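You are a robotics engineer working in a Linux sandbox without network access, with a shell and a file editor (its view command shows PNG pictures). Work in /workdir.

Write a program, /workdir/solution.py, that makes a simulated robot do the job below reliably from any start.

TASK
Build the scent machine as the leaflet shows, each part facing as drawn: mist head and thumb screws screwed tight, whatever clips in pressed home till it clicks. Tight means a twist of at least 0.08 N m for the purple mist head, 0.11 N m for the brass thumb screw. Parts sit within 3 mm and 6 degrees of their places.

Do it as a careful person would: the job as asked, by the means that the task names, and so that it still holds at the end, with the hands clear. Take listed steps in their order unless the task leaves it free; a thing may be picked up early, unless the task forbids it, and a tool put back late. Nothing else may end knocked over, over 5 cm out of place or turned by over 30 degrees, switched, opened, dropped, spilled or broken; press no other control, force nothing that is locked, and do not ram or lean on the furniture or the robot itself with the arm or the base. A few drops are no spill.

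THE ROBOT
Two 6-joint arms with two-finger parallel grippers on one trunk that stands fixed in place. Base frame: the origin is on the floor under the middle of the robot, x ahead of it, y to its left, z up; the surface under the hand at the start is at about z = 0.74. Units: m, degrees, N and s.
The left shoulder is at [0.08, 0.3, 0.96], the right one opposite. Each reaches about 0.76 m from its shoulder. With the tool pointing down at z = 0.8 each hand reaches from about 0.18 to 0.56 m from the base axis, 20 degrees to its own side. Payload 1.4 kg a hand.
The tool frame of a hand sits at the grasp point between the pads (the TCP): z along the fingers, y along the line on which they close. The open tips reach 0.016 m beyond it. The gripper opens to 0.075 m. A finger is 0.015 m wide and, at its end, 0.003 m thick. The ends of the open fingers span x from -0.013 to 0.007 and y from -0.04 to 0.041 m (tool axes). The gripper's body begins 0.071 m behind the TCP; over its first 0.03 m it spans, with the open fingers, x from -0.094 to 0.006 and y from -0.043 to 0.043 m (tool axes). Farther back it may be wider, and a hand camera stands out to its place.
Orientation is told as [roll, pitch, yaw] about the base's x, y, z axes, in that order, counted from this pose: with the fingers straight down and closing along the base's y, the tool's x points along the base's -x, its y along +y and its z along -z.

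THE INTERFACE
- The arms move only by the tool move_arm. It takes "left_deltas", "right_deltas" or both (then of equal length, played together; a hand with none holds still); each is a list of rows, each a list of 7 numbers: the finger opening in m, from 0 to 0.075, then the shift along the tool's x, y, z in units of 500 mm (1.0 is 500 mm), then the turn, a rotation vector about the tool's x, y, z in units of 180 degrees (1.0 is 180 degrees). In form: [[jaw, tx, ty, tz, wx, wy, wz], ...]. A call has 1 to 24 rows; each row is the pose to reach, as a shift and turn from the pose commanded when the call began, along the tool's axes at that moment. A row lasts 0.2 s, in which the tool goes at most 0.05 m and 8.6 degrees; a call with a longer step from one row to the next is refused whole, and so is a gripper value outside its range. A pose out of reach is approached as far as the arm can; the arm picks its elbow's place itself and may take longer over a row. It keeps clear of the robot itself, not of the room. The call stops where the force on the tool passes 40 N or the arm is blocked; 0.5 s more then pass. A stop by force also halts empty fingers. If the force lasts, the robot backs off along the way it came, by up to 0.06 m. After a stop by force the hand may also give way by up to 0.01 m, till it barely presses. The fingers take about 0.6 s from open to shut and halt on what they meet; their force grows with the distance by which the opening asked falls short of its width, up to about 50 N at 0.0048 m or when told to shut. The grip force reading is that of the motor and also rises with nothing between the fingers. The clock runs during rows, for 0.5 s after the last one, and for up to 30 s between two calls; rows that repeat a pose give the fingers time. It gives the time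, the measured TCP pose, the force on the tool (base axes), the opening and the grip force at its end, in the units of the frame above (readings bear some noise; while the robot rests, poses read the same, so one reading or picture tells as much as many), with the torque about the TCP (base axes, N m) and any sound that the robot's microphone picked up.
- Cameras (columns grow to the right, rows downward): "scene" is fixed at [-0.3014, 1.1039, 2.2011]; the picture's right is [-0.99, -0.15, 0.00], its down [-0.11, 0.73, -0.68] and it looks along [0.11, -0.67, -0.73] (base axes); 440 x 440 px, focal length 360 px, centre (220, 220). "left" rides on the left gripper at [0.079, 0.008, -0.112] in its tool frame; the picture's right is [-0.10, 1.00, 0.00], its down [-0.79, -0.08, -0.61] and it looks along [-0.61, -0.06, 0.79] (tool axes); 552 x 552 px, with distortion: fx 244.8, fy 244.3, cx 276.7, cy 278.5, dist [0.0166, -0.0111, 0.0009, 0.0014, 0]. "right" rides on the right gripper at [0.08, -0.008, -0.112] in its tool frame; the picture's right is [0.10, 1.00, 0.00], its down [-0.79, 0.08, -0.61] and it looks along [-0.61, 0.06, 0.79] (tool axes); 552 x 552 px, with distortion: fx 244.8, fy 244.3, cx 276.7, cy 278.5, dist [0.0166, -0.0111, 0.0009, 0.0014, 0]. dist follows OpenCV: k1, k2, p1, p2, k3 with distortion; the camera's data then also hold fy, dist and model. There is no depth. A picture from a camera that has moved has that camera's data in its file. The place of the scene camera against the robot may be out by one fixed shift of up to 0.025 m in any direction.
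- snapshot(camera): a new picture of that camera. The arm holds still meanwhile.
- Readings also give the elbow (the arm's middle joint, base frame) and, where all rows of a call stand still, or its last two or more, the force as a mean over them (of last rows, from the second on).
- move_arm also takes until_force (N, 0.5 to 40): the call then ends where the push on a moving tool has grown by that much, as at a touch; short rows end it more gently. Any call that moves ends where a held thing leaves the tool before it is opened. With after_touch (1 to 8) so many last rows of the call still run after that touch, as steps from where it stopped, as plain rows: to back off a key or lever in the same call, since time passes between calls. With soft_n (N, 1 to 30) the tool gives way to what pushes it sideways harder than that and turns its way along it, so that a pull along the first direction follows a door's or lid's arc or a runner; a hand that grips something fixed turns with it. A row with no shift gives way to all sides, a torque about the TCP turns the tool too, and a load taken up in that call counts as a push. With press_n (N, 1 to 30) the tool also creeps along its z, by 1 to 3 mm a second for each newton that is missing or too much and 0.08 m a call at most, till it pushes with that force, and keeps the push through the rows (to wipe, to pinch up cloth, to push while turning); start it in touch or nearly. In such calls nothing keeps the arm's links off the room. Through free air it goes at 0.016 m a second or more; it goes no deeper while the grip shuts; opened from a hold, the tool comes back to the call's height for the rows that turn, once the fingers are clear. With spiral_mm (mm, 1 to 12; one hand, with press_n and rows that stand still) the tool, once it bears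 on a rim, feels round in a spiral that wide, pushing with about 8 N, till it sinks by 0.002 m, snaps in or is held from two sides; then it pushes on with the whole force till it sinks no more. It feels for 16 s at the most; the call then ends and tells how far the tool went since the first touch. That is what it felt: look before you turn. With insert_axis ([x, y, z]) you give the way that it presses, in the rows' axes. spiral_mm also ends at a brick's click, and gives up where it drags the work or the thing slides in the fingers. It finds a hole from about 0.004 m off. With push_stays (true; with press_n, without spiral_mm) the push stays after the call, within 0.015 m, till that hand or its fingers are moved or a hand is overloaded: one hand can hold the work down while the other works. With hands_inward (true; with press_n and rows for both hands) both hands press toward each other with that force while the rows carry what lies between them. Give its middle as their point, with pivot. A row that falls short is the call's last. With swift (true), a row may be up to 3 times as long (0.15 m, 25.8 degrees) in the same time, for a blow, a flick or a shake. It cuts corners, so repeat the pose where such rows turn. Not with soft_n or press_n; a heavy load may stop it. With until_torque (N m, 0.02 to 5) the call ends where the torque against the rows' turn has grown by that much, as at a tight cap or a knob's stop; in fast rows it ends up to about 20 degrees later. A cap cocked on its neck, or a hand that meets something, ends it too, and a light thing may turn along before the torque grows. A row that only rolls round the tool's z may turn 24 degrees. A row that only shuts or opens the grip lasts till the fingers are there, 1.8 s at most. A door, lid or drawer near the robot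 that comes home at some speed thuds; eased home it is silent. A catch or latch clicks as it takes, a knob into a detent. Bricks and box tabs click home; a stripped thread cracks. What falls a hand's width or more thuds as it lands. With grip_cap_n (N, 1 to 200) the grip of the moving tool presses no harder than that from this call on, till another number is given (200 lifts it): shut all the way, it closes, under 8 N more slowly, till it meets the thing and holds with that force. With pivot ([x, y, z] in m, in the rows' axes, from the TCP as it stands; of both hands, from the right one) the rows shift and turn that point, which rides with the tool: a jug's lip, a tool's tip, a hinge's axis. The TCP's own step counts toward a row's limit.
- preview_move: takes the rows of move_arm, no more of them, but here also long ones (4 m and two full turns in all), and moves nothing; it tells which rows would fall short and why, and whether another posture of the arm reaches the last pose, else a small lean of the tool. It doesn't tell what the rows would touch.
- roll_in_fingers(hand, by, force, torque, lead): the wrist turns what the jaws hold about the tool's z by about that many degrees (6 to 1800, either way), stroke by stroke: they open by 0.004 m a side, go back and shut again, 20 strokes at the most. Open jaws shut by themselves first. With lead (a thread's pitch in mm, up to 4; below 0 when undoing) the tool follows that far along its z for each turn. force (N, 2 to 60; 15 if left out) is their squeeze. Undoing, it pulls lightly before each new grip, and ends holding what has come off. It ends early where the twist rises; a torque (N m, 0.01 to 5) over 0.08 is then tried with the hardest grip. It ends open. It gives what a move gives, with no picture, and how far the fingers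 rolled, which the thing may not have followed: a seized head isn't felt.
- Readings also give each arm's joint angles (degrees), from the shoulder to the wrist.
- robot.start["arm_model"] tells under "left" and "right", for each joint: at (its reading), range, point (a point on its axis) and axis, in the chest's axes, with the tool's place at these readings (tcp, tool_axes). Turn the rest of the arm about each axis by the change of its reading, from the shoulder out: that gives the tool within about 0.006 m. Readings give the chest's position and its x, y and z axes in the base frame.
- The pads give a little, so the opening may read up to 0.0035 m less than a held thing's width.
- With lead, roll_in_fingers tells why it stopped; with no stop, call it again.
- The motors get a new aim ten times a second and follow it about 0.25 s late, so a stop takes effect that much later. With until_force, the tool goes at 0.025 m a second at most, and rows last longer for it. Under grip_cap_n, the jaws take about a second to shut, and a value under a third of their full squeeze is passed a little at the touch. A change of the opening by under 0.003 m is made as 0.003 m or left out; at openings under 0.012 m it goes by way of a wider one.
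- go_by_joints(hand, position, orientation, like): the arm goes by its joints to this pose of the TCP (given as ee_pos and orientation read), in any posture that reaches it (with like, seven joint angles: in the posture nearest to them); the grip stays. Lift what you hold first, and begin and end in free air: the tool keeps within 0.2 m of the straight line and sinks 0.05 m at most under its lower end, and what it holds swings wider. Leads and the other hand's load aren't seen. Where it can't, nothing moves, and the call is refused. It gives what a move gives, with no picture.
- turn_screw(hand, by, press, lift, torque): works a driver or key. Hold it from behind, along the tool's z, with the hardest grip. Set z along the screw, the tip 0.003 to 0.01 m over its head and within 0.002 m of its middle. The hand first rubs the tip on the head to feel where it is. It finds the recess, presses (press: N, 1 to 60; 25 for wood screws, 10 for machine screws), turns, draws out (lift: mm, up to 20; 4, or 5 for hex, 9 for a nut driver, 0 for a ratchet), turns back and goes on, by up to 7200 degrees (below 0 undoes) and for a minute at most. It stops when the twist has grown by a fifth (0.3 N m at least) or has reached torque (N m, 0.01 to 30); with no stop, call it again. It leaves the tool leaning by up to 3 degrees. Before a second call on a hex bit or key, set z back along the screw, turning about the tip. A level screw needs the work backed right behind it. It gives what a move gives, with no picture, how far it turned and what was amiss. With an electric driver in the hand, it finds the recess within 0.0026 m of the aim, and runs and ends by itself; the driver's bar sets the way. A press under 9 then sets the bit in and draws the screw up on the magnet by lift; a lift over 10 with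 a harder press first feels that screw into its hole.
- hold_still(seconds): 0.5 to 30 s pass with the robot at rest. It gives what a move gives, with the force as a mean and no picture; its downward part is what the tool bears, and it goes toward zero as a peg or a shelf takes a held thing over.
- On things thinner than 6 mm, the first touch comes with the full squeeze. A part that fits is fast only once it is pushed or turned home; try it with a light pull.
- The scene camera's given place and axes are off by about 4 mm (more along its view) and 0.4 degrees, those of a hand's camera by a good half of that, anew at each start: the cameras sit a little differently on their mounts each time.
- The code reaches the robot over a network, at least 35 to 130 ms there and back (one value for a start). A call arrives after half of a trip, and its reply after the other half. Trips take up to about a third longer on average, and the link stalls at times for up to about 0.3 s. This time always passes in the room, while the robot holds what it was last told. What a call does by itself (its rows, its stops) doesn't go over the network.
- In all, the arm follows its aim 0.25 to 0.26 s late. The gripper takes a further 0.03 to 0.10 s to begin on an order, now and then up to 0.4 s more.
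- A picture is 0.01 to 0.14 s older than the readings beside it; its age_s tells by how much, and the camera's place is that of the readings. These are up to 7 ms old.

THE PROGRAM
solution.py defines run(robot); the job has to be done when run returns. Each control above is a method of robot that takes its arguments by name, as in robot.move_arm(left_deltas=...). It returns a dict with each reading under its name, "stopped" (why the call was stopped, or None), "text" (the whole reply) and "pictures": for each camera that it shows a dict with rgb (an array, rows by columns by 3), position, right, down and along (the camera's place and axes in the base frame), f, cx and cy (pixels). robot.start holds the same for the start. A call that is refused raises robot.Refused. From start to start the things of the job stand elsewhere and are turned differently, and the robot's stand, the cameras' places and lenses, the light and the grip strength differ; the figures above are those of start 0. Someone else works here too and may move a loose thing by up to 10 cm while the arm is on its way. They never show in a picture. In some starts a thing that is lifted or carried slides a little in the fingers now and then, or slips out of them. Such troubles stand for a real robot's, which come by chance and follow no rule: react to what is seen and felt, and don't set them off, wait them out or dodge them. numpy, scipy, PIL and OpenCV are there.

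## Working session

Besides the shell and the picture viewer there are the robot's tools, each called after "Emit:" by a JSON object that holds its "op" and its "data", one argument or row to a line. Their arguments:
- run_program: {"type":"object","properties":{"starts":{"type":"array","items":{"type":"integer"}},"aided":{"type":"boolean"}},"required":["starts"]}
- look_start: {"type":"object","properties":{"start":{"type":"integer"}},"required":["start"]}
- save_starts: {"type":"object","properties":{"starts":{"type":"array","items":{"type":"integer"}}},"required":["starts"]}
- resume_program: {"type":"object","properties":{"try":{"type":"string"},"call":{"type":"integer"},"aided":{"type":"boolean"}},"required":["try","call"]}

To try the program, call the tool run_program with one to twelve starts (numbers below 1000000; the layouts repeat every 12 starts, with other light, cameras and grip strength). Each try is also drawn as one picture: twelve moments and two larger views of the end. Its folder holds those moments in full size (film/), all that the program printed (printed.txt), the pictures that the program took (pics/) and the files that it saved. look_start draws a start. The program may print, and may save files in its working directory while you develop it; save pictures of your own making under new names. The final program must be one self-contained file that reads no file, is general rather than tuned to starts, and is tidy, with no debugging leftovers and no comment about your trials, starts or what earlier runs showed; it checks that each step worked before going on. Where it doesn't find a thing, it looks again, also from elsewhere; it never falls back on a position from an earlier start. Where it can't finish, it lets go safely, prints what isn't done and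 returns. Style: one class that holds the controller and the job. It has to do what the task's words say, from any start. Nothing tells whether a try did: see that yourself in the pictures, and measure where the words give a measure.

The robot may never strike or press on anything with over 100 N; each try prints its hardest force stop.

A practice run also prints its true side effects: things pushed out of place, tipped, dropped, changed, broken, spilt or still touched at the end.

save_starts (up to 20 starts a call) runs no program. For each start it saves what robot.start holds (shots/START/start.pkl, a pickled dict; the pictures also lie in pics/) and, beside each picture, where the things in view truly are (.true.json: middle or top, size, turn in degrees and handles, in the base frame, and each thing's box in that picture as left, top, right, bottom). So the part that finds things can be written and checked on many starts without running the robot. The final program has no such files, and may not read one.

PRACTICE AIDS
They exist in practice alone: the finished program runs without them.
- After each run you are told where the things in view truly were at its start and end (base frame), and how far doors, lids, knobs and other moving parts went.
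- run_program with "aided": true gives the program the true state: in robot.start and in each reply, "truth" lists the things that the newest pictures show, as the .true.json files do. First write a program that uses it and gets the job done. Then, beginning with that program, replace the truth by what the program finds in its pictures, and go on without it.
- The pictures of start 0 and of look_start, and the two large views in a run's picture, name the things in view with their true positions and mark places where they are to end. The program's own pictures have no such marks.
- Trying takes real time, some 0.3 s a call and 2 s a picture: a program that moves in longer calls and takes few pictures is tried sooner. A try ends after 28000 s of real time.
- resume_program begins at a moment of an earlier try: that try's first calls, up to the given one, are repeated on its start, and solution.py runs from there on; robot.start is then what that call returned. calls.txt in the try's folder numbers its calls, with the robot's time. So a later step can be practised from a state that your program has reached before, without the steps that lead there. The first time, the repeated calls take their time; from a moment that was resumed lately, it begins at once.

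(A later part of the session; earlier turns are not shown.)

```bash
cd /workdir && cat src/n_see.py
```

```text
    # ------------------------------------------------------------ looking

    def others(self, *left_out):
        """All things whose place is known, but for these."""
        return [t for t in (*self.large.values(), *self.parts) if t.T is not None and all(t is not u for u in left_out)]

    def snap(self, hand):
        picture = self.robot.snapshot(camera=hand)["pictures"][hand]
        gain = table_gain(picture["rgb"])
        if gain is not None:
            self.gain[hand] = gain
        view = make_view(picture, self.gain[hand], self.tool(hand) @ self.mount[hand])
        view.hand, view.q, view.jaw = hand, self.joints(hand), self.opening(hand)
        for holder, part in self.held.items():
            if part:
                part.T = self.tool(holder) @ part.grip
                if holder != hand:
                    view.screens = [SimpleNamespace(shape=solid(finger_pieces(part.width), 20), T=self.tool(holder))]
        return view

    def mask_fingers(self, view):
        view.free &= 1 - outline_mask(view, finger_pieces(view.jaw), view.T @ inv(self.mount[view.hand]), 2)

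    def fit_mount(self, hand, views):
        """Finds how the camera truly sits on the hand, from the outline of the open fingers."""
        for view in views:
            view.T = self.mount[hand]
        pairs = [(view, solid(finger_pieces(view.jaw, 4)), np.eye(4), []) for view in views]
        for _, shape, _, _ in pairs:
            shape.sharp[:] = False
        fits = [fit_edges(pairs, at(*start), spread(2, 0.25), (6, 4, 3, 2, 1.5, 1.5), np.eye(4))
                for start in ((0, 0, 0), (2, 2, 0), (2, -2, 0), (-2, 2, 0), (-2, -2, 0))]
        best = max(fits, key=lambda fit: fit.support)
        self.mount[hand] = inv(best.T) @ self.mount[hand]
        self.note("mount", hand, best.support, step_between(np.eye(4), best.T))  #DBG

    def place_cameras(self, views):
        for view in views:
            view.T = true_pose(view.hand, self.errors[view.hand], view.q) @ self.mount[view.hand]

    def sight(self, thing, view, T, doubt):
        """Fits a large thing, believed within about doubt mm of T, in a single view."""
        starts, reaches = [T], (3, 2, 2, 1.5)
        if doubt > 3:
            cov = spread([0.7, 0.7, 0.35], [0.06, 0.06, 0.14]) * doubt ** 2
            tried, scores = climb(partial(likeness, [view], thing.shape), np.array([T] * 4), cov, self.rng, 6)
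            starts = tried[np.argsort(-scores)[:2]] if doubt > 10 else [T, tried[scores.argmax()]]
            reaches = (9, 7, 5, 4, 3, 2, 1.5)
        pairs, prior = [(view, thing.shape, np.eye(4), self.others(thing))], spread(doubt, doubt / 5)
        fits = [fit_edges(pairs, start, prior, reaches, T) for start in starts]
        if doubt > 3 and self.table is not None and max(fit.support for fit in fits) < 0.7:
            fits += [fit_edges(pairs, start, prior, (4, 3, 2, 2, 1.5), T)
                     for start in lined_up(view, thing.shape, T, 2 * cov, self.others(thing), self.rng)]
        fit = max(fits, key=lambda fit: fit.support)
        cov = 2 * inv(fit.information + 1e-4 * np.eye(6)) + carried(spread(0.7, 0.12), view.T, T[:3, 3])
        return SimpleNamespace(thing=thing, hand=view.hand, q=view.q, T=fit.T, seen=inv(view.T) @ fit.T, cov=cov,
                               support=fit.support, count=fit.count)

    def showing(self, thing, T, views):
        """The views that show much of a thing at T, the best first."""
        points = apply(T, thing.shape.points[::7])
        share = [in_sight(v, points, self.others(thing)).mean() for v in views]
        merit = [s / norm(v.T[:3, 3] - T[:3, 3]) for s, v in zip(share, views)]
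        return [views[k] for k in np.argsort(merit)[::-1] if share[k] > 0.3]

    def find_large(self, thing, views, doubt):
        """Searches the table for the chassis, the cover, the leaflet or a tray; tells whether it was found."""
        x, y, yaw = np.mgrid[320:760:25, -540:541:25, -180:180 if thing.kind == "chassis" else 0:15].reshape(3, -1)
        T = at(x + 350 * (thing.kind == "leaflet"), y, TRAY_FLOOR * (thing.kind == "cover")) @ about("z", yaw)
        rest = [without(view, self.others(thing)) for view in views]
        scores, starts = likeness(rest[::2], thing.shape, T), []
        if thing.kind == "fittings tray" and self.cover.T is not None:
            scores[apart(T, self.cover.T)[0] < 200] = -1
        for _ in range(3):
            starts.append(T[scores.argmax()])
            scores[apart(T, starts[-1])[0] < 120] = -1
        score = partial(likeness, rest, thing.shape)
        starts, scores = climb(score, np.array(starts), spread([14, 14, 0], [0, 0, 7]), self.rng, 6)
        if thing.kind == "leaflet":
            thing.T = starts[scores.argmax()] if scores.max() > 0.25 else None
            return thing.T is not None
        turns = about("z", np.arange(0, 360, 90 if "tray" in thing.kind else 180))
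        best, thing.T = 0.0, None

        def try_out(poses, doubt):
            nonlocal best
            shown = self.showing(thing, poses[0], views)[:4]
            for T in poses:
                if thing.kind == "parts tray" and self.cover.T is not None and on_front_half(T, self.cover):
                    continue
                fits = [self.sight(thing, view, T, doubt) for view in shown]
                merits = [fit.count * max(fit.support - 0.45, 0) for fit in fits]
                self.note("large", thing.kind, T[:2, 3], np.array([f.support for f in fits]), sum(merits))  #DBG
                if sum(merits) > best:
                    best, thing.T = sum(merits), levelled(fits[np.argmax(merits)].T, T[2, 3])

        for start in starts[scores > 0.7 * scores.max()]:
            try_out(start @ turns, doubt)
        if thing.kind == "parts tray" and self.cover.T is not None:
            try_out([levelled(self.cover.T @ COVER_TO_TRAY, 0)], doubt)
        if thing.T is not None:
            try_out(thing.T @ turns, doubt / 2)
        return thing.T is not None

    def calibrate_arms(self, views):
        """Finds the large things, and from them how far the arms' readings are off."""
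        def take(marks, doubt):
            found = [self.sight(t, view, t.T, doubt) for t in marks for view in self.showing(t, t.T, views)]
            self.note("sight", np.array([s.support for s in found]))  #DBG
            return [s for s in found if s.support > max(0.5, 0.72 * max(s.support for s in found))]

        sightings = []
        for thing in self.large.values():
            doubt = 7 if sightings else 20
            if self.find_large(thing, views, doubt) and thing.kind in LANDMARKS:
                sightings += take([thing], doubt)
                if sightings:
                    self.errors = calibrate(self.errors, sightings, self.mount)
                    self.place_cameras(views)
        self.marks = [thing for thing in self.others() if thing.kind in LANDMARKS]
        sightings = take(self.marks, 2)
        if sightings:
            self.errors = calibrate(self.errors, sightings, self.mount)
            self.place_cameras(views)
        for view in views:
            self.anchor(view)
        self.drift = {hand: np.eye(4) for hand in SIDE}

    def follow(self, thing, views, doubt):
        """Sets a large thing's pose by the view that shows it best; tells whether one shows it well."""
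        seen = max((self.sight(thing, view, thing.T, doubt) for view in views), key=lambda s: s.support, default=None)
        self.note("follow", thing.kind, seen and (seen.support, seen.count, step_between(thing.T, seen.T)))  #DBG
        if seen and seen.support > 0.55:
            thing.T = seen.T
        return seen and seen.support > 0.55

    def follow_tray(self, view):
        """Notes if a view shows that the nearest tray has been pushed, and all that lies on it with it."""
        tray = min(self.marks, key=lambda thing: apart(thing.T, view.T)[0], default=self.chassis)
        seen = tray is not self.chassis and self.sight(tray, view, tray.T, 15)
        self.note("tray", tray.kind, seen and (seen.support, seen.count, step_between(tray.T, seen.T)))  #DBG
        off = np.abs(step_between(tray.T, seen.T)) if seen and seen.support > 0.62 and seen.count > 300 else np.zeros(6)
        if off[2] < 5 and norm(off[3:5]) < 1.5 and (norm(off[:2]) > 12 or off[5] > 3):
            riders = [thing for thing in self.others(tray) if thing.place is None and on_tray(tray.T, thing)]
            self.note("TRAY MOVED", [t.kind for t in riders])  #DBG
            motion = levelled(seen.T, 0) @ inv(tray.T)
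            for thing in (tray, *riders):
                thing.T = motion @ thing.T

    def ground(self, *left_out):
        """What loose parts may rest on."""
        relief = relief_of(t for t in self.others(*left_out) if t.kind != "leaflet")
        return SimpleNamespace(relief=relief, wide=widened(relief, 2), narrow=widened(relief, -3))

    def find_table(self, views):
        """Outlines the table top."""
        points = np.stack(np.broadcast_arrays(*np.mgrid[200:900:10, -780:781:10], 0), -1)
        votes, weights = 0.0, 0.4
        for view in views:
            pixels = project(view, points)[0]
            weight = pick_pixels(view.free, pixels)
            votes += weight * colour_table()[pick_pixels(view.codes, pixels), COLOUR_INDEX["table"]]
            weights += weight
        top = cv2.morphologyEx((votes / weights > 0.5).astype("u1"), cv2.MORPH_OPEN, np.ones((3, 3)))
        corners = np.concatenate([points[top > 0]] + [apply(t.T, t.shape.corners) for t in self.marks])
        self.table = np.zeros(MAP_SIZE, "u1")
        cv2.fillConvexPoly(self.table, cv2.convexHull((corners[:, :2] - MAP_CORNER)[:, ::-1].astype("i4")), 1)

    def seeing(self, point, views, part, count=5):
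        """The nearest views that have a point in sight."""
        others = self.others(part)
        around = point + np.array([(0, 0, 4), (12, 0, 4), (-12, 0, 4), (0, 12, 4), (0, -12, 4)])
        views = sorted(views, key=lambda view: norm(view.T[:3, 3] - point))
        return list(islice((view for view in views if in_sight(view, around, others).mean() > 0.5), count))

    def judge(self, part, views, T, cov, prior=None):
        """Fits a part's edges, starting at T, and rates the result by edges and colours together."""
        others = [t for t in self.others(part) if apart(t.T, T)[0] < t.shape.radius + 150]
        pairs = [(view, part.shape, np.eye(4), others) for view in views]
        fit = fit_edges(pairs, T, cov, prior=prior, slack=0.2 if views[0].T is views[-1].T else 0.8)
        fit.likeness = likeness(views, part.shape, fit.T[None], others)[0]
        fit.merit = fit.support + min(0.6 * fit.likeness, 0.6 * fit.support + 0.1)
        return fit

    def refit(self, part, views, T, cov):
        """The best of several fits of a part that is believed at T with this covariance."""
        def surprise(poses):
            off = step_between(T, poses)
            return 0.006 * (off @ inv(cov) * off).sum(-1)

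        coloured = climb(lambda poses: likeness(views, part.shape, poses) - surprise(poses),
                         np.array([T] * 3), cov, self.rng, 6)[0]
        drawn = nudged(T, self.rng.multivariate_normal(np.zeros(6), cov, 6))
        fits = [self.judge(part, views, start, cov, T) for start in (T, *coloured, *drawn)]
        return max(fits, key=lambda fit: fit.merit - surprise(fit.T))

    def fit_about(self, part, views, point, ground):
        """The resting pose in which a part best explains what the views show around a point of its colour."""
        def score(T):
            return likeness(views, part.shape, T) - 0.03 * unrest(ground, part.kind, T)

        def best_of(turns, count, cov, rounds):
            turns = np.repeat(turns, 1 + 300 // len(turns), 0)
            within = self.rng.normal(size=(len(turns), 3)) * (1 + 0.3 * np.abs(part.shape.corners).max(0))
            T = at(*point) @ turns @ at(*(within - colour_middle(part.shape)).T)
            for _ in range(2):
                T = at(*np.outer(-ray / ray[2], np.clip(gap_over(ground.narrow, apply(T, hull)), -25, 25))) @ T
            return climb(score, T[np.argsort(-score(T))[:count]], cov, self.rng, rounds, 20)

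        def tried(T, cov):
            fit = self.judge(part, views, T, cov)
            fit.merit -= 0.03 * unrest(ground, part.kind, fit.T)
            fit.rank = fit.merit - oddness(part.kind, fit.T)
            return fit

        ray = unit(np.sum([unit(view.T[:3, 3] - point) for view in views], 0) + [0, 0, 0.3])
        hull, yaws, far = hull_points(part.kind), about("z", np.arange(0, 360, 10)), 1 + part.shape.radius / 8
        square = [best_of(yaws @ turn, 4, spread([far, far, 1], [0, 0, 10]), 5) for turn in RESTING[part.kind]]
        top = max(scores.max() for _, scores in square)
        if top < 0.06:
            return None
        turns = nudged(np.eye(4), np.c_[np.zeros((900, 3)), Rotation.random(900, self.rng).as_rotvec(True)])
        T, scores = best_of(turns, 8, spread([4, 4, 3], 14), 4)
        T = np.r_[T, [poses[scores.argmax()] for poses, scores in square]]
        T, scores = climb(score, T, spread(2, 8), self.rng, 5, 24)
        flat, free = spread([3, 3, 1.5], [1, 1, 8]), spread([3, 3, 2], 8)
        fits = [tried(T[k], free) for k in np.argsort(-scores)[:4]]
        fits += [tried(poses[k], flat) for n, (poses, scores) in enumerate(square)
                 for k in np.argsort(-scores)[:2] if scores[k] > 0.6 * top or n == 0]
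        if part.kind == "nozzle":  # it mirrors what is around it, so its colour tells little
            spot = at(*point[:2], height(ground.narrow, point) + 10)
            turns = *OVER, *(yaws[::3, None] @ RESTING["nozzle"][1:3]).reshape(-1, 4, 4)
            fits += [tried(spot @ turn, flat) for turn in turns]
        best = max(fits, key=lambda fit: fit.rank)
        if best.merit > 0.4:
            starts = nudged(best.T, np.outer([0, 0, 0, 90, 180, 270], [0, 0, 0, 0, 0, 1]))
            starts = np.r_[starts[3:], at(z=[-4, -8, -12]) @ best.T,
                           climb(score, starts, spread([far, far, 2], [3, 3, 8]), self.rng, 6, 30)[0]]
            fits += [tried(T, spread([3, 3, 2], 5)) for T in starts]
        return max(fits, key=lambda fit: fit.rank)

    def search(self, parts, views, ruled_out):
        """Searches the views for parts whose place is not known, the most striking colours first."""
        grid = np.stack(np.mgrid[260:820:4, -700:700:4], -1)
        ground = self.ground()
        heights = height(ground.narrow, grid)[..., None] + np.array([7.0, 18, 31, 43])
        points = np.stack(np.broadcast_arrays(grid[..., :1], grid[..., 1:], heights), -1).astype("f4")
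        inside = height(widened(self.table, 6), grid)[..., None]
        boards = [t for t in self.others() if t.kind == "leaflet"]
        views = [without(view, boards) for view in views]
        bulky, spots = [t for t in self.others() if t.kind in HEAVY], []
        for view in views:
            pixels, depth = project(view, points)
            spots.append((pixel_index(view.free, pixels), (1e5 / np.maximum(depth, 200) ** 2).astype("f2"),
                          np.float32(0.3) + np.float32(0.7) * without(view, bulky).free))
        for kind in sorted({part.kind for part in parts}, key=list(SHAPES).index):
            wanted, colour = [part for part in parts if part.kind == kind], main_colour(SHAPES[kind])
            holes = [None] * (kind == "nozzle")  # those of other things would pass for its own
            rest = [without(view, self.others(), CONFUSED.get(colour, [colour]) + holes) for view in views]
            votes, weights = 0.0, 1.0
            for view, (k, weight, open_ground) in zip(rest, spots):
                weight = weight * view.free.take(k)
                votes, weights = votes + weight * (signs_of(kind, view) * open_ground).take(k), weights + weight
            blur = 0.3 if kind == "nozzle" else min(SHAPES[kind].radius / 20, 1.5)
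            votes = cv2.GaussianBlur((votes / weights).astype("f4"), (0, 0), blur) * inside
            found, ground = [], self.ground()
            for _ in range(len(wanted) + 11):
                k = np.unravel_index(votes.argmax(), votes.shape)
                if votes[k] < 0.04 or sum(fit.merit > SURE for fit in found) >= len(wanted):
                    break
                point, shown, vote = points[k].astype(float), self.seeing(points[k], rest, wanted[0]), votes[k]
                self.note("vote", votes[k])  #DBG
                votes[norm(grid - point[:2], axis=-1) < 18] = 0
                fit = self.fit_about(wanted[0], shown, point, ground) if shown else None
                self.note("spot", kind, point, len(shown), fit and (fit.T[:3, 3], round(fit.support, 2), round(fit.likeness, 2)))  #DBG
                known = [other.T for other in found] + [T for what, T in ruled_out if what == kind]
                if fit and fit.merit > POSSIBLE and all(apart(fit.T, T)[0] > 10 for T in known):
                    fit.T, fit.rank = right_way_up(kind, shown, fit.T), fit.rank + vote / 2
                    found.append(fit)
                    near = (norm(grid - fit.T[:2, 3], axis=-1) < 70) & (fit.merit > LIKELY)
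                    near[near] = (depth_in(SHAPES[kind], apply(inv(fit.T), points[near])) > -8).any(-1)
                    votes[near] = 0
                    if len(wanted) > 1 and fit.merit > LIKELY:
                        rest = [without(view, [SimpleNamespace(shape=SHAPES[kind], T=fit.T)]) for view in rest]
            for part, fit in zip(wanted, sorted(found, key=lambda fit: -fit.rank)):
                part.T, part.merit = fit.T, fit.merit
                part.fit = fit  #DBG

    def anchor(self, view):
        """Corrects a view's pose, and its arm's, by the things that stand still; tells whether they fit the view."""
        tool = view.T @ inv(self.mount[view.hand])
        pairs = [(view, t.shape, inv(tool) @ t.T, self.others(t)) for t in self.marks]
        fit = fit_edges(pairs, tool, spread(1.2, 0.25), (4, 3, 2, 1.5))
        self.note("anchor", view.hand, fit.support, fit.count, step_between(tool, tool @ inv(fit.T) @ tool))  #DBG
        if fit.support > 0.45 and fit.count > 80:
            self.drift[view.hand], view.T = (tool @ inv(fit.T) @ T for T in (self.drift[view.hand], view.T))
        return fit.support > 0.45 or fit.count < 300

    def note(self, *words):  #DBG
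        pass  #DBG
    def picture(self, *words):  #DBG
        pass  #DBG
    def save(self, *words):  #DBG
        pass  #DBG
    def true(self, *words):  #DBG
        pass  #DBG
```

```bash
cd /workdir && cat src/p_survey.py src/e_plan.py; cat /tmp/t7.py; cat /tmp/t8.py
```

```text
    # ------------------------------------------------------------ finding things

    def overview(self, lift):
        """Pictures of the whole table from well above it."""
        views = []
        for hand in SIDE:
            for x, y, z, yaw, pitch in OVERVIEW:
                self.travel(hand, hand_pose(hand, x, y, z + lift, yaw, pitch), JAW_OPEN)
                views.append(self.snap(hand))
        return views

    def sweep(self, spots, earlier=()):
        """Close views of many spots on the table, from other sides than the earlier ones."""
        views = []
        for side in sorted(SIDE, key=self.parked.get):
            for x, y in sorted((s for s in spots if (s[1] > 0) == (side == "left")), key=lambda s: (abs(s[1]), s[0])):
                point = np.array([x, y, 0.0])
                point[2] = 10 + height(self.room()[1], point)
                if height(self.table, point) and point[2] < 130:
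                    near = [view for view in (*earlier, *views) if norm(view.point - point) < 200]
                    for view in self.look_at(point, near, 175):
                        view.point = point
                        views.append(view)
        return views

    def take_stock(self):
        """Finds the large things, calibrates the arms on them and finds the parts."""
        for hand in SIDE:
            self.parked[hand] = self.go_to(hand, parking_pose(hand))
        views = self.overview(0)
        for hand in SIDE:
            self.fit_mount(hand, [view for view in views if view.hand == hand][::2])
        for lift in (25, -15, None):
            self.place_cameras(views)
            for view in views:
                self.mask_fingers(view)
            self.calibrate_arms(views)
            if len(self.marks) == len(LANDMARKS) and self.cover.T is not None or lift is None:
                break
            views += self.overview(lift)
        if self.chassis.T is None or self.cover.T is None:
            raise Trouble("the chassis or the cover is not to be seen")
        self.find_table(views)
        close = self.sweep(WHOLE_TABLE)
        self.follow(self.cover, self.showing(self.cover, self.cover.T, views + close)[:5], 6)
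        self.cover.T = levelled(self.cover.T, TRAY_FLOOR)
        self.marks = [thing for thing in self.marks if thing is not self.chassis]
        self.views = views + close  #DBG
        self.save("stock")  #DBG
        self.hunt(self.parts, views, close, SURE)
        if any(part.T is None for part in self.parts):
            close += self.sweep(np.add(WHOLE_TABLE, (-30, 65)), close)
            self.hunt(self.parts, views, close, SURE)

    def hunt(self, parts, views, close, sure):
        """Searches for those parts that are missing, and adds close views of each find that is not that sure."""
        ruled_out = []
        for _ in range(3):
            missing = [part for part in parts if part.T is None]
            if missing and (views or close):
                self.search(missing, [*views, *close], ruled_out)
            doubtful = [(part, part.T) for part in missing if part.T is not None and part.merit < sure]
            for part, T in doubtful:
                close += self.examine(part)
                ruled_out += [(part.kind, T)] * (part.T is None)
            if not doubtful:
                return

    def examine(self, part):
        """Takes close views of a part from several sides and gives them; forgets its pose if it is not there."""
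        middle = colour_middle(part.shape)[None]
        views, point = [], apply(part.T, middle)[0]
        for _ in range(4 if part.kind == "bridge" else 2):
            for view in self.look_at(point, views, 150, part):
                view.point = point
                views.append(view)
        if not views:
            part.T = None
            return views
        colour, ground = main_colour(part.shape), self.ground(part)
        rest = [without(view, self.others(part), CONFUSED.get(colour, [colour])) for view in views]
        fit = self.refit(part, views, part.T, spread([3, 3, 1.5], 4))
        fit.rank = fit.merit - oddness(part.kind, fit.T) - 0.04
        self.note("examine", part.kind, fit.merit, fit.support, step_between(part.T, fit.T))  #DBG
        for again in (False, True):
            if not again or POSSIBLE < fit.merit < SURE + 0.1:
                anew = self.fit_about(part, rest, apply(fit.T, middle)[0] if again else point, ground)
                self.note("  anew", anew and (round(anew.merit, 2), round(anew.support, 2), step_between(part.T, anew.T)))  #DBG
                fit = anew if anew and anew.rank > fit.rank else fit
        plain = [without(view, self.others(part)) for view in views] if colour == "brown" else views
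        fit.T = right_way_up(part.kind, plain, fit.T, part.T[:3, 2])
        for view in views: self.picture(view, part, fit.T, "examine")  #DBG
        part.merit = fit.merit - 0.1 * min(sum(apart(fit.T, T)[0] < 10 for T in part.tries), 3)
        twin = any(other.kind == part.kind and apart(other.T, fit.T)[0] < 10 for other in self.others(part))
        part.T = fit.T if part.merit > LIKELY and not twin else None
        return views

    def locate(self, part):
        """Makes sure where a loose part is, searching ever farther afield if it is not where it was."""
        rounds, views = [WHOLE_TABLE, np.add(WHOLE_TABLE, (-30, 65))], []
        if part.T is not None:
            ring = apply(about("z", np.arange(0, 360, 60)), np.array([[100.0, 0, 0]]))[:, 0]
            rounds = [[], (part.T[:3, 3] + ring)[:, :2]] + rounds
            views += self.examine(part)
        for spots in rounds:
            if part.T is None:
                views += self.sweep(spots, views)
                self.hunt([part], [], views, np.inf)
        if part.T is None:
            part.tries, part.misses = [], part.misses + 1
            raise Trouble("the %s is not to be found" % part.kind)
        part.turns, part.misses = SYMMETRY[part.kind], 0
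        if part.kind in LOOK_ALIKE and part.T[2, 2] > 0.9:
            part.turns = part.turns[part.turns[:, 2, 2] > 0.9]

    def move_machine(self, T):
        """Notes where the chassis is, with all that is in it."""
        for thing in (self.chassis, self.cover, *self.parts):
            if thing.place is not None:
                thing.T = None if T is None else T @ thing.place

    def base(self):
        """What shows best where the machine is."""
        return self.chassis if self.cover.place is None else self.cover

    def locate_large(self, thing):
        """Makes sure where the chassis or the cover is, and searches the table for it if it has been moved."""
        last, views = thing.T, []
        for _ in range(2):
            views += self.look_at(last[:3, 3] + [0, 0, 0.7 * thing.shape.corners[:, 2].max()], views, 230, thing)
        if not self.follow(thing, views, 7):
            views += self.overview(20)
            for view in views:
                self.mask_fingers(view)
            if thing.place is not None:
                self.move_machine(None)
            if not self.find_large(thing, views, 10):
                thing.T = last
        if thing.place is not None:
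            self.move_machine(levelled(thing.T @ inv(thing.place), 0))
        self.machine_known |= thing is self.base()

    def register(self, hand, doubt=1.0):
        """A view from where the hand is, by which the machine's place is set as this arm finds it."""
        view, base = self.view_from(hand), self.base()
        seen = self.sight(base, view, base.T, doubt)
        for wider in (6, 12):
            if seen.support < 0.55:
                seen = max(seen, self.sight(base, view, base.T, wider), key=lambda seen: seen.support)
        self.note("register", doubt, seen.support, seen.count, step_between(base.T, seen.T))  #DBG
        if seen.support < 0.49:
            self.picture(view, base, seen.T, "lost")  #DBG
            self.machine_known = False
            raise Trouble("the machine is not where it was")
        level = levelled(seen.T, base.T[2, 3])
        self.drift[hand], view.T = (level @ inv(seen.T) @ T for T in (self.drift[hand], view.T))
        self.move_machine(level @ inv(base.place))
        return view
# ---------------------------------------------------------------- room for the gripper

MAP_CORNER, MAP_SIZE = np.array([150.0, -800.0]), (900, 1600)  # one cell a millimetre
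BATCH = 400  # so many poses are tested at a time


def relief_of(things):
    """The height of the highest thing over each spot of the table."""
    relief = np.zeros(MAP_SIZE, "u1")
    for thing in things:
        layer, slices = np.zeros_like(relief), []
        for piece in thing.shape.pieces:
            rings = apply(thing.T, piece.corners)
            if np.ptp(rings[..., 2], axis=1).max() > 2 or norm(np.ptp(rings.mean(1), axis=0)[:2]) > 2:
                rings = np.linspace(rings, np.roll(rings, 1, 1), 12)
                rings = np.linspace(rings[:, 0], rings[:, 1], 24)
            corners = rings.reshape(-1, 3)
            top = corners[:, 2].max()
            for z in top - 2 * np.unique((top - corners[:, 2]) // 2):
                slices.append((z, z - piece.depth, corners[corners[:, 2] > z - 2.01, :2]))
        for _, z, corners in sorted(slices, key=lambda s: s[0]):
            outline = cv2.convexHull(np.round(8 * (corners - MAP_CORNER)[:, ::-1]).astype("i4"))
            cv2.fillConvexPoly(layer, outline, int(np.clip(round(z), 0, 255)), shift=3)
        relief = np.maximum(relief, layer)
    return relief


def widened(relief, radius):
    """A relief whose heights reach that much farther sideways, or less far if the radius is below 0."""
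    kernel = cv2.getStructuringElement(cv2.MORPH_ELLIPSE, (2 * abs(radius) + 1,) * 2)
    return (cv2.dilate if radius > 0 else cv2.erode)(relief, kernel)


def height(relief, points):
    k = np.clip(points[..., :2] - MAP_CORNER + 0.5, 0, np.subtract(MAP_SIZE, 1)).astype(np.intp)
    return relief[k[..., 0], k[..., 1]]


def gap_over(relief, points):
    """How far the lowest of each set of points stays above a relief."""
    return (points[..., 2] - height(relief, points)).min(-1)


@lru_cache
def hull_points(kind):
    return skin(SHAPES[kind].pieces, min(SHAPES[kind].radius / 3.5, 14))


def unrest(ground, kind, T):
    """By how much a part at each pose would hover over the ground or stick in it."""
    points = apply(T, hull_points(kind))
    return np.maximum(gap_over(ground.wide, points) - 1.5, 0) + np.maximum(-gap_over(ground.narrow, points) - 1.5, 0)


def oddness(kind, T):
    """How unusual it is for a part to lie at T."""
    up = T[2, :3]
    square = [np.abs(SYMMETRY[kind][:, :3, :3] @ turn[2, :3] - up).max(1).min() < 0.1 for turn in RESTING[kind]]
    tumbled = 0.1 - 0.07 * any(square) + (kind in ("bottle", "pump")) * (0.1 + 0.3 * (up[2] < -0.5))
    tumbled += 0.05 * (kind == "nozzle")
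    return tumbled * (not square[0]) + 0.25 * (T[2, 3] > 70)


@lru_cache
def hand_skin():
    """Points on the shut gripper, near its tips and farther back; a fourth number tells which finger each is on."""
    tips, shanks = finger_pieces(0, 3), finger_pieces(0)
    near = skin(tips, 3.5)
    far = skin([piece for piece in shanks if piece.corners[..., 2].max() < -8], 9)
    body = skin(HAND_BODY, 16)
    return (np.c_[near, np.where(near[:, 1] < 0, -1, 1)],
            np.r_[np.c_[far, np.sign(far[:, 1])], np.c_[body, np.zeros(len(body))]])


def hand_points(jaw, every=1):
    """The two sets of points on the gripper, for an opening or for each of several."""
    half = np.asarray(jaw, float)[..., None, None] / 2
    return [points[::every, :3] + points[::every, 3:] * half * [0, 1, 0] for points in hand_skin()]


def crowding(room, T, jaw, give=0.0):
    """A price for how tightly the gripper is hemmed in at each pose; infinite where it collides.

    give: by how much the fingertips may be aimed into what lies under them, as the arm is soft.
    """
    price, jaw = np.full(len(T), np.inf), np.broadcast_to(jaw, len(T))
    if len(T) > BATCH:
        return np.concatenate([crowding(room, T[k:k + BATCH], jaw[k:k + BATCH], give) for k in range(0, len(T), BATCH)])
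    left = np.flatnonzero(gap_over(room[1], apply(T, hand_points(jaw, 9)[0])) > -give)
    near, far = (apply(T[left], points) for points in hand_points(jaw[left]))
    for fine, coarse, gap, cost in ((1, 5, 0.5 - give, 3), (1, 5, 0.5, 1.5), (3, 8, 0.5, 0.5), (6, 12, 0.5, 0)):
        free = (gap_over(room[fine], near) >= gap) & (gap_over(room[coarse], far) >= coarse / 2)
        left, near, far = left[free], near[free], far[free]
        price[left] = cost
    return price


def hands_apart(relative, jaw, other_jaw):
    """The gap between a gripper and another one at each of these poses relative to it."""
    points = apply(relative, np.concatenate(hand_points(other_jaw, 3), -2))
    folded = points.copy()
    folded[..., 1] = np.abs(points[..., 1]) - np.asarray(jaw)[..., None] / 2
    depth = depth_in(ONE_FINGER, folded) + np.clip(-0.15 * (points[..., 2] + 10), 0, 8)
    return -np.maximum(depth, depth_in(BODY, points) + 10).max(-1)


def stepped(A, B, shift, turn):
    """Poses along the straight way from A to B, at most that far and that many degrees apart."""
    distance, angle = apart(A, B)
    count = int(max(distance / shift, angle / turn)) + 1
    return nudged(A, np.outer(np.arange(1, count + 1) / count, step_between(A, B)))


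def thinned(path, shift, turn):
    """As few poses of a dense path as keep the steps within these limits."""
    distance, angle = apart(path[:-1], path[1:])
    progress = np.r_[0, np.cumsum(np.maximum(distance / shift, angle / turn))]
    marks = np.linspace(0, progress[-1], int(progress[-1]) + 2)[1:]
    k = np.clip(np.searchsorted(progress, marks), 1, len(path) - 1)
    share = (marks - progress[k - 1]) / np.maximum(progress[k] - progress[k - 1], 1e-9)
    return nudged(path[k - 1], share[:, None] * step_between(path[k - 1], path[k]))


import sys;sys.path.insert(0,'/workdir/dev')
from devrun import *
import glob
for run in sorted(glob.glob('/workdir/runs/060_*'))+sorted(glob.glob('/workdir/runs/057_*')):
    b=restore(run+'/ck_stock.pkl');c=restore(run+'/ck_s0.pkl')
    for p,q in zip(b.parts,c.parts):p.T=q.T
    part=b.parts[-1];T=part.T;part.T=None;N=[];b.note=lambda *w:N.append(w) if w[0]=='spot' else 0
    t=time.time();b.search([part],b.views,[])
    print(run[-12:],None if T is None else T[:3,3],None if part.T is None else (round(part.merit,2),part.T[:3,3],part.T[2,2].round(2)),[round(w[-1][1]+.6*w[-1][2],2) if w[-1] else 0 for w in N],'%.0f s'%(time.time()-t),flush=True)
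import sys;sys.path.insert(0,'/workdir/dev')
from devrun import *
import glob,off
tiles=[]
for run in sys.argv[2:]:
    run='/workdir/runs/'+run
    b=restore(run+'/ck_stock.pkl');c=restore(run+'/ck_s0.pkl')
    for p,q in zip(b.parts,c.parts):p.T=q.T
    part=b.parts[-1];T=part.T;part.T=None;F=[];fa=b.fit_about
    def spy(part,views,point,ground):
        f=fa(part,views,point,ground)
        if f and f.merit>0.7 and apart(f.T,T)[0]>10:F.append((f,views))
        return f
    b.fit_about=spy;b.search([part],b.views,[])
    for f,V in F:
        print(run[-12:],'m %.2f s %.2f rank %.2f'%(f.merit,f.support,f.rank),f.T[:3,3],f.T[:3,2],len(V),'true at',T[:3,3],flush=True)
        tiles+=[off.crop(v,f.T[:3,3],30,[(part.shape,f.T)],180,'%s %.2f'%(run[-3:],f.merit),[]) for v in (V*2)[:2]]
off.show(tiles,8,sys.argv[1])
```

```bash
cd /workdir && cat src/c_vision.py && sed -n 1,160p src/d_search.py && cat src/m_class.py
```

```text
# ---------------------------------------------------------------- seeing

EDGE_NOISE = 0.6  # pixels, for one of many neighbouring edge samples


def project(view, points):
    """Pixels and depths of points in a view."""
    local = (points - view.T[:3, 3]) @ view.T[:3, :3]
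    depth = np.maximum(local[..., 2], 1.0)
    return local[..., :2] / depth[..., None] * view.focal + view.centre, depth


def pixel_index(image, pixels):
    rows, columns = image.shape
    return (np.clip(pixels[..., 1] + 0.5, 0, rows - 1).astype("i4") * columns
            + np.clip(pixels[..., 0] + 0.5, 0, columns - 1).astype("i4"))


def pick_pixels(image, pixels):
    """The values of an image at the nearest pixels, taken from its border beyond it."""
    return image.take(pixel_index(image, pixels))


def in_sight(view, points, things):
    """Which points are inside the picture and hidden neither by the gripper nor by these things."""
    clear = pick_pixels(view.free, project(view, points)[0]) > 0
    eye = view.T[:3, 3]
    for thing in (*things, *view.screens):
        i = np.flatnonzero(clear)
        rays, middle = points[i] - eye, thing.T[:3, 3] - eye
        distance = norm(rays, axis=1)
        rays /= distance[:, None]
        near = middle @ middle - (rays @ middle) ** 2 < thing.shape.radius ** 2
        if near.any():
            run = cast(thing.shape, apply(inv(thing.T), eye[None])[0], rays[near] @ thing.T[:3, :3])[0]
            clear[i[near]] = run > distance[near] - 3
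    return clear


def visible_edges(view, shape, T, others):
    """The edge samples of a solid that a view shows, and which way is outward at its outline."""
    eye = apply(inv(T), view.T[None, :3, 3])[0]
    rays = shape.points - eye
    facing = np.einsum("ijk,ik->ij", shape.normals, rays) < 0
    i = np.flatnonzero((facing[:, 0] != facing[:, 1]) | facing[:, 0] & shape.sharp)
    i = i[in_sight(view, apply(T, shape.points[i]), others)]
    i = i[cast(shape, eye, unit(rays[i]))[0] > norm(rays[i], axis=1) - 1]
    return i, facing[i, 0] != facing[i, 1]


def match_edges(view, pixels, normals, reach):
    """How far along its normal each sample finds an edge in the picture, and how clear that is."""
    steps = np.arange(-reach - 1, reach + 1.1, 0.5)
    across = normals[:, None, ::-1] * [0.8, -0.8]
    lines = pixels[:, None] + steps[:, None] * normals[:, None]
    profile = sum(cv2.remap(view.image, (lines + k * across).astype("f4"), None, cv2.INTER_CUBIC) / 192
                  for k in (-1, 0, 1))
    change = norm(profile[:, 2:] - profile[:, :-2], axis=2)
    peaks = (change[:, 1:-1] >= change[:, :-2]) & (change[:, 1:-1] > change[:, 2:])
    merit = peaks * np.sqrt(change[:, 1:-1]) * np.exp(-(steps[2:-2] / reach) ** 2)
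    best = merit.argmax(1)
    a, b, c = (change[np.arange(len(best)), best + k] for k in range(3))
    offset = steps[best + 2] + 0.25 * (a - c) / np.minimum(a - 2 * b + c, -1e-6)
    return offset, (merit.max(1) > 0) * np.clip((b - 4) / 12, 0, 1)


def edge_terms(view, shape, T, samples, pivot, reach, shift=0.0):
    """For edge samples: how a nudge about the pivot moves them in the picture, and where they should be."""
    i, outline = samples
    points, R = apply(T, shape.points[i]), T[:3, :3]
    pixels, depth = project(view, points)
    rays = points - view.T[:3, 3]
    sideways = unit(np.cross(rays, shape.tangents[i] @ R.T))
    sideways *= np.where((sideways * (shape.normals[i].sum(1) @ R.T)).sum(1) < 0, -1, 1)[:, None]
    flat = (sideways @ view.T[:3, :3])[:, :2]
    rate = sideways * (view.focal[0] / depth / (norm(flat, axis=1) + 1e-6))[:, None]
    offset, clarity = match_edges(view, pixels + shift, unit(flat), reach)
    size = shape.lengths[i] * view.focal[0] / depth * norm(np.cross(unit(rays), shape.tangents[i] @ R.T), axis=1)
    rates = np.c_[rate, np.radians(np.cross(points - pivot, rate)), outline, unit(flat)]
    return rates, offset, clarity, np.minimum(size / 2, 1)


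def fit_edges(pairs, T, cov, reaches=(3, 2, 2, 1.5, 1.5), prior=None, slack=0.01):
    """Moves the pose T till the edges fixed to it match the pictures.

    pairs holds (view, solid, its pose in T, things that may hide it). The pose is drawn toward
    prior (T if none) with the covariance cov. One more unknown takes up the blur that makes
    outlines seem wider or narrower, and each pair may slide in its picture by about slack pixels.
    Gives the pose, its covariance, the share of the edges that were found, and their number.
    """
    prior, slides = T if prior is None else prior, np.zeros((len(pairs), 2))
    stiffness = np.diag(np.r_[np.zeros(6), 1 / 0.2 ** 2, np.full(slides.size, 1 / slack ** 2)])
    stiffness[:6, :6] = inv(cov)
    result = SimpleNamespace(T=T, cov=cov, support=0.0, count=0.0, information=np.zeros((6, 6)))
    for k, reach in enumerate(reaches):
        if k % 3 == 0:
            seen = [visible_edges(view, shape, T @ place, others) for view, shape, place, others in pairs]
        terms = []
        for n, (view, shape, place, _) in enumerate(pairs):
            if len(seen[n][0]):
                rates, *rest = edge_terms(view, shape, T @ place, seen[n], T[:3, 3], reach, slides[n])
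                terms.append([np.c_[rates[:, :7], np.kron(np.eye(len(pairs))[n], rates[:, 7:])], *rest])
        if not terms:
            return result
        J, offset, clarity, size = map(np.concatenate, zip(*terms))
        pull, step = stiffness @ np.r_[step_between(T, prior), 0, -slides.ravel()], np.zeros(len(stiffness))
        for scale in (reach / 2, reach / 3, reach / 4):
            weight = clarity * size / (1 + ((offset - J @ step) / scale) ** 2) / EDGE_NOISE ** 2
            H = J.T @ (J * weight[:, None]) + stiffness
            step = np.linalg.solve(H, J.T @ (weight * offset) + pull)
        T, slides = nudged(T, step[:6]), slides + step[7:].reshape(-1, 2)
    found = np.sqrt(clarity) * (np.abs(offset - J @ step) < 0.8)
    result.T, result.cov, result.count = T, inv(H)[:6, :6], size.sum()
    result.support = (found * size).sum() / (size.sum() + 5)
    result.information = inv(result.cov) - stiffness[:6, :6]
    return result


TABLE_COLOUR = np.array([112.0, 138.0, 117.0])
# Each colour after white balance on the table: hue (None: neutral), its tolerance, ranges of saturation and value.
COLOURS = {
    None: (0, 0, 2, 2, 9, 9),
    "table": (131, 40, 0.11, 0.34, 0.2, 0.9),
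    "grey": (None, 0, -1, 0.27, 0.15, 0.8),
    "white": (None, 0, -1, 0.2, 0.52, 9),
    "pale": (None, 0, -1, 0.27, 0.28, 9),
    "black": (None, 0, -1, 0.4, 0.001, 0.27),
    "blue": (222, 18, 0.5, 2, 0.15, 9),
    "red": (356, 11, 0.5, 2, 0.2, 9),
    "green": (138, 22, 0.42, 2, 0.12, 9),
    "gold": (70, 35, 0.4, 2, 0.2, 9),
    "yellow": (53, 6, 0.55, 2, 0.35, 9),
    "brass": (43, 9, 0.55, 2, 0.2, 9),
    "orange": (21, 9, 0.72, 2, 0.42, 9),
    "brown": (20, 12, 0.35, 2, 0.2, 0.55),
    "wood": (30, 14, 0.3, 9, 0.2, 9),
    "purple": (275, 20, 0.4, 2, 0.15, 9),
}
COLOUR_INDEX = {name: k for k, name in enumerate(COLOURS)}
CONFUSED = {"brass": ["brass", "yellow", "gold"], "brown": ["brown", "orange", "wood"]}
SURE, LIKELY, POSSIBLE = 1.0, 0.6, 0.45  # merits of a fit
INNER, OUTER = 64, 48  # template points within and just around an outline


@lru_cache
def colour_table():
    """How well each RGB value, cut to 6 bits a channel, fits each colour."""
    rgb = (np.indices((64, 64, 64)).reshape(3, -1, 1).transpose(1, 2, 0) + 0.5) / 64
    h, s, v = cv2.cvtColor(rgb.astype("f4"), cv2.COLOR_RGB2HSV)[:, 0].T

    def ramp(x):
        return np.clip(x + 0.5, 0, 1)

    red, green, blue = rgb[:, 0].T
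    neutral = ramp((0.1 - (green - (red + blue) / 2) / np.maximum(v, 0.3)) / 0.06)
    fits = []
    for name, (hue, wide, s0, s1, v0, v1) in COLOURS.items():
        soft = 0.9 if name in ("white", "black") else 0.35
        fits.append((neutral if hue is None else ramp((wide - np.abs((h - hue + 180) % 360 - 180)) / (wide / 2 + 1)))
                    * ramp((s - s0) / (0.04 + 0.2 * abs(s0))) * ramp((s1 - s) / (0.04 + 0.2 * s1))
                    * ramp(np.log(v / v0) / soft) * ramp(np.log(v1 / v) / soft))
    return np.stack(fits, 1).astype("f4")


def table_gain(rgb):
    """The channel gains that give the table its usual colour, or None where too little of it shows."""
    pixels = cv2.blur(rgb[:330], (5, 5))[::4, ::4].reshape(-1, 3) + 1.0
    tint = np.log(pixels[:, ::2] / pixels[:, 1:2]) - np.log(TABLE_COLOUR[::2] / TABLE_COLOUR[1])
    fits = (np.abs(tint.mean(1)) < 0.1) & (np.abs(tint).max(1) < 0.22) & (pixels[:, 1] > 70)
    if fits.sum() < 1200:
        return None
    fits &= norm(tint - np.median(tint[fits], 0), axis=1) < 0.07
    return TABLE_COLOUR / np.median(pixels[fits], 0) if fits.sum() > 600 else None


def make_view(picture, gain, T):
    """An undistorted, white-balanced picture with the pose of its camera."""
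    K = np.array([[picture["f"], 0, picture["cx"]], [0, picture["fy"], picture["cy"]], [0, 0, 1]])
    size = picture["rgb"].shape[1], int(0.635 * len(picture["rgb"]))  # the gripper's body fills the rest
    lens = cv2.initUndistortRectifyMap(K, np.array(picture["dist"]), None, K, size, cv2.CV_32FC2)[0]
    image = cv2.remap((picture["rgb"] * gain).astype("f4"), lens, None, cv2.INTER_CUBIC)
    image = cv2.GaussianBlur(image, (0, 0), 0.5)
    bits = np.clip(cv2.GaussianBlur(image, (0, 0), 0.5) / 4, 0, 63).astype("i4")
    free = np.zeros(size[::-1], "u1")
    free[6:-6, 6:-6] = 1
    return SimpleNamespace(image=(64 * image).astype("i2"), codes=bits[..., 0] << 12 | bits[..., 1] << 6 | bits[..., 2],
                           free=free, T=T, focal=K[[0, 1], [0, 1]], centre=K[:2, 2], screens=())


def outline_mask(view, pieces, T, margin):
    """The pixels that some pieces cover, widened by a margin."""
    mask = np.zeros_like(view.free)
    for piece in pieces:
        corners = piece.corners.reshape(-1, 3)
        pixels, depth = project(view, apply(T, corners))
        if depth.min() < 15 < depth.max():
            pixels, depth = project(view, apply(T, np.linspace(corners[:, None], corners, 20).reshape(-1, 3)))
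        if depth.max() > 15:
            cv2.fillConvexPoly(mask, cv2.convexHull(np.round(pixels[depth > 15]).astype("i4")), 1)
    return cv2.dilate(mask, np.ones((2 * margin + 1,) * 2))


def without(view, things, colours=COLOURS):
    """A copy of a view in which the pieces of these things that have these colours are blotted out."""
    free = view.free.copy()
    for thing in things:
        free[outline_mask(view, [p for p in thing.shape.pieces if p.colour in colours], thing.T, 2) > 0] = 0
    return SimpleNamespace(**dict(vars(view), free=free))


@lru_cache
def directions(count=160):
    """Unit vectors spread evenly over the sphere."""
    z, a = 1 - (2 * np.arange(count) + 1) / count, np.arange(count) * np.pi * (3 - 5 ** 0.5)
    return np.c_[np.sqrt(1 - z * z) * np.cos(a), np.sqrt(1 - z * z) * np.sin(a), z]


def templates(shape):
    """For each viewing direction: points within the solid's outline and just around it, with their colours."""
    if shape.templates is None:
        colours = np.array([COLOUR_INDEX[p.colour] for p in shape.pieces])
        pitch, points, labels = 0.7 + shape.radius / 45, [], []
        for d in directions():
            axes = np.linalg.svd(d[None])[2][1:]
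            flat = shape.corners @ axes.T
            a, b = np.meshgrid(*(np.arange(lo - 3 * pitch, hi + 3 * pitch, pitch)
                                 for lo, hi in zip(flat.min(0), flat.max(0))))
            origins = np.c_[a.ravel(), b.ravel()] @ axes + d * shape.radius
            run, piece = cast(shape, origins, -d + 0 * origins)
            hit = np.isfinite(run)
            gap, (row, column) = distance_transform_edt(~hit.reshape(a.shape), return_indices=True)
            nearest = (row * a.shape[1] + column).ravel()
            usable = colours[piece[nearest]] > 0
            usable |= ~usable.any()
            weights = (hit & usable) * np.where(colours[piece] == COLOUR_INDEX["pale"], 4, 1)
            sets = np.repeat(np.arange(len(hit)), weights), np.flatnonzero(~hit & (gap.ravel() < 2.9))
            k = np.concatenate([s[np.linspace(0, len(s) - 1, n).astype(int)] for s, n in zip(sets, (INNER, OUTER))])
            points.append(origins[k] - d * run[nearest[k], None])
            labels.append(colours[piece[nearest[k]]])
        shape.templates = np.array(points), np.array(labels)
    return shape.templates


def main_colour(shape):
    return next(piece.colour for piece in shape.pieces if piece.colour not in (None, "grey"))


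def colour_middle(shape):
    points, labels = templates(shape)
    return points[:, :INNER][labels[:, :INNER] == COLOUR_INDEX[main_colour(shape)]].mean(0)


def likeness(views, shape, T, others=None):
    """How well a solid at each pose explains the colours: 1 if they fill its outline and end there."""
    points, labels = templates(shape)
    total, weights = 0.0, 0.05
    for view in views:
        toward = np.einsum("nij,ni->nj", T[:, :3, :3], view.T[:3, 3] - T[:, :3, 3])
        k = (toward @ directions().T).argmax(1)
        world = apply(T, points[k])
        flat = pixel_index(view.free, project(view, world)[0])
        clear = view.free.take(flat)
        if others is not None:
            clear = in_sight(view, world.reshape(-1, 3), others).reshape(flat.shape)
        fits = colour_table().take(view.codes.take(flat) * len(COLOURS) + labels[k]) * clear
        inner, outer = clear[:, :INNER].sum(1), clear[:, INNER:].sum(1)
        weight = inner / INNER * 200 / np.maximum(norm(toward, axis=1), 150)
        total += weight * (fits[:, :INNER].sum(1) / (inner + 2) - fits[:, INNER:].sum(1) / (outer + 2))
        weights += weight
    return total / weights


def climb(score, T, cov, rng, rounds=8, tries=40):
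    """Improves each pose by random trials that narrow from round to round; gives poses and scores."""
    for scale in np.geomspace(1, 0.2, rounds):
        steps = rng.multivariate_normal(np.zeros(6), cov * scale ** 2, (len(T), tries))
        steps[:, 0] = 0
        scores = score(nudged(T[:, None], steps).reshape(-1, 4, 4)).reshape(len(T), tries)
# ---------------------------------------------------------------- the controller and the job


# Poses for a first look, as x, y (to the hand's own side), z, yaw and pitch.
OVERVIEW = [(370, 470, 220, 10, 20), (470, 380, 200, 75, 10), (545, 320, 190, 0, 25), (380, 290, 235, 0, 15),
            (450, 280, 200, -75, 10), (500, 90, 200, -15, 22), (370, 120, 215, -25, 12), (420, 110, 170, -70, 30)]
WHOLE_TABLE = [(x, y) for x in (375, 505, 635) for y in np.arange(-585, 600, 130)]
HEADROOM = 55  # kept free on the way, for parts that lie where they are not expected


def hand_pose(hand, x, y, z, yaw, pitch):
    return at(x, SIDE[hand] * y, z) @ about("z", SIDE[hand] * yaw) @ about("y", -pitch) @ DOWN


def parking_pose(hand):
    return hand_pose(hand, 220, 430, 260, 20, 0)


def thing_of(kind):
    """T is a thing's pose, if known, place its pose on the chassis once it is in, tries where it was reached for."""
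    return SimpleNamespace(kind=kind, shape=SHAPES[kind], turns=SYMMETRY.get(kind), T=None, place=None, tries=[],
                           misses=0, misfits=0, turned=0.0)


class Trouble(Exception):
    """A step did not work out."""


# All but the first come from pictures that make no sense.
MISHAPS = Trouble, ArithmeticError, LookupError, TypeError, ValueError, cv2.error


class ScentMachineBuilder:
    """Finds the parts with the hand cameras and puts the machine together."""

    def __init__(self, robot):
        self.robot, self.reading = robot, robot.start
        self.rng = np.random.default_rng(0)
        self.errors = {hand: np.zeros(18) for hand in SIDE}
        self.drift = {hand: np.eye(4) for hand in SIDE}  # what the last picture showed beyond the errors
        self.sag = {hand: np.zeros(6) for hand in SIDE}  # how far the joints give under a heavy load
        self.gain = {hand: np.ones(3) for hand in SIDE}
        self.aim = {hand: self.read_pose(hand) for hand in SIDE}  # the pose last commanded
        self.jaw = {hand: JAW_OPEN for hand in SIDE}
        self.mount = {}
        for hand in SIDE:
            picture = robot.start["pictures"][hand]
            camera = at(*(1000 * np.array(picture["position"]) - [0, 0, TABLE_HEIGHT]))
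            axes = np.array([picture["right"], picture["down"], picture["along"]])
            camera[:3, :3] = Rotation.from_matrix(axes.T).as_matrix()
            self.mount[hand] = inv(self.aim[hand]) @ camera
        self.held, self.parked, self.together = dict.fromkeys(SIDE), dict.fromkeys(SIDE, False), False
        self.large = {kind: thing_of(kind) for kind in ("chassis", "cover", "fittings tray", "parts tray", "leaflet")}
        self.parts = [thing_of(step.kind) for step in STEPS if step.kind != "cover"]
        self.chassis, self.cover = self.large["chassis"], self.large["cover"]
        self.chassis.place, self.stand = np.eye(4), np.eye(4)
        self.marks = []  # the things by which the cameras find their places
        self.table, self.last_room, self.machine_known, self.clicks = None, (None, None), True, 0

    # ------------------------------------------------------------ readings

    def read_pose(self, hand):
        T = at(*(1000 * np.array(self.reading[hand + "_ee_pos"]) - [0, 0, TABLE_HEIGHT]))
        T[:3, :3] = Rotation.from_euler("xyz", self.reading[hand + "_orientation"], degrees=True).as_matrix()
        return T @ DOWN

    def joints(self, hand):
        return inverse(hand, self.read_pose(hand))[0]

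    def tool(self, hand):
        return self.drift[hand] @ true_pose(hand, self.errors[hand], self.joints(hand))

    def opening(self, hand):
        return 1000 * self.reading[hand + "_gripper_width"]
```

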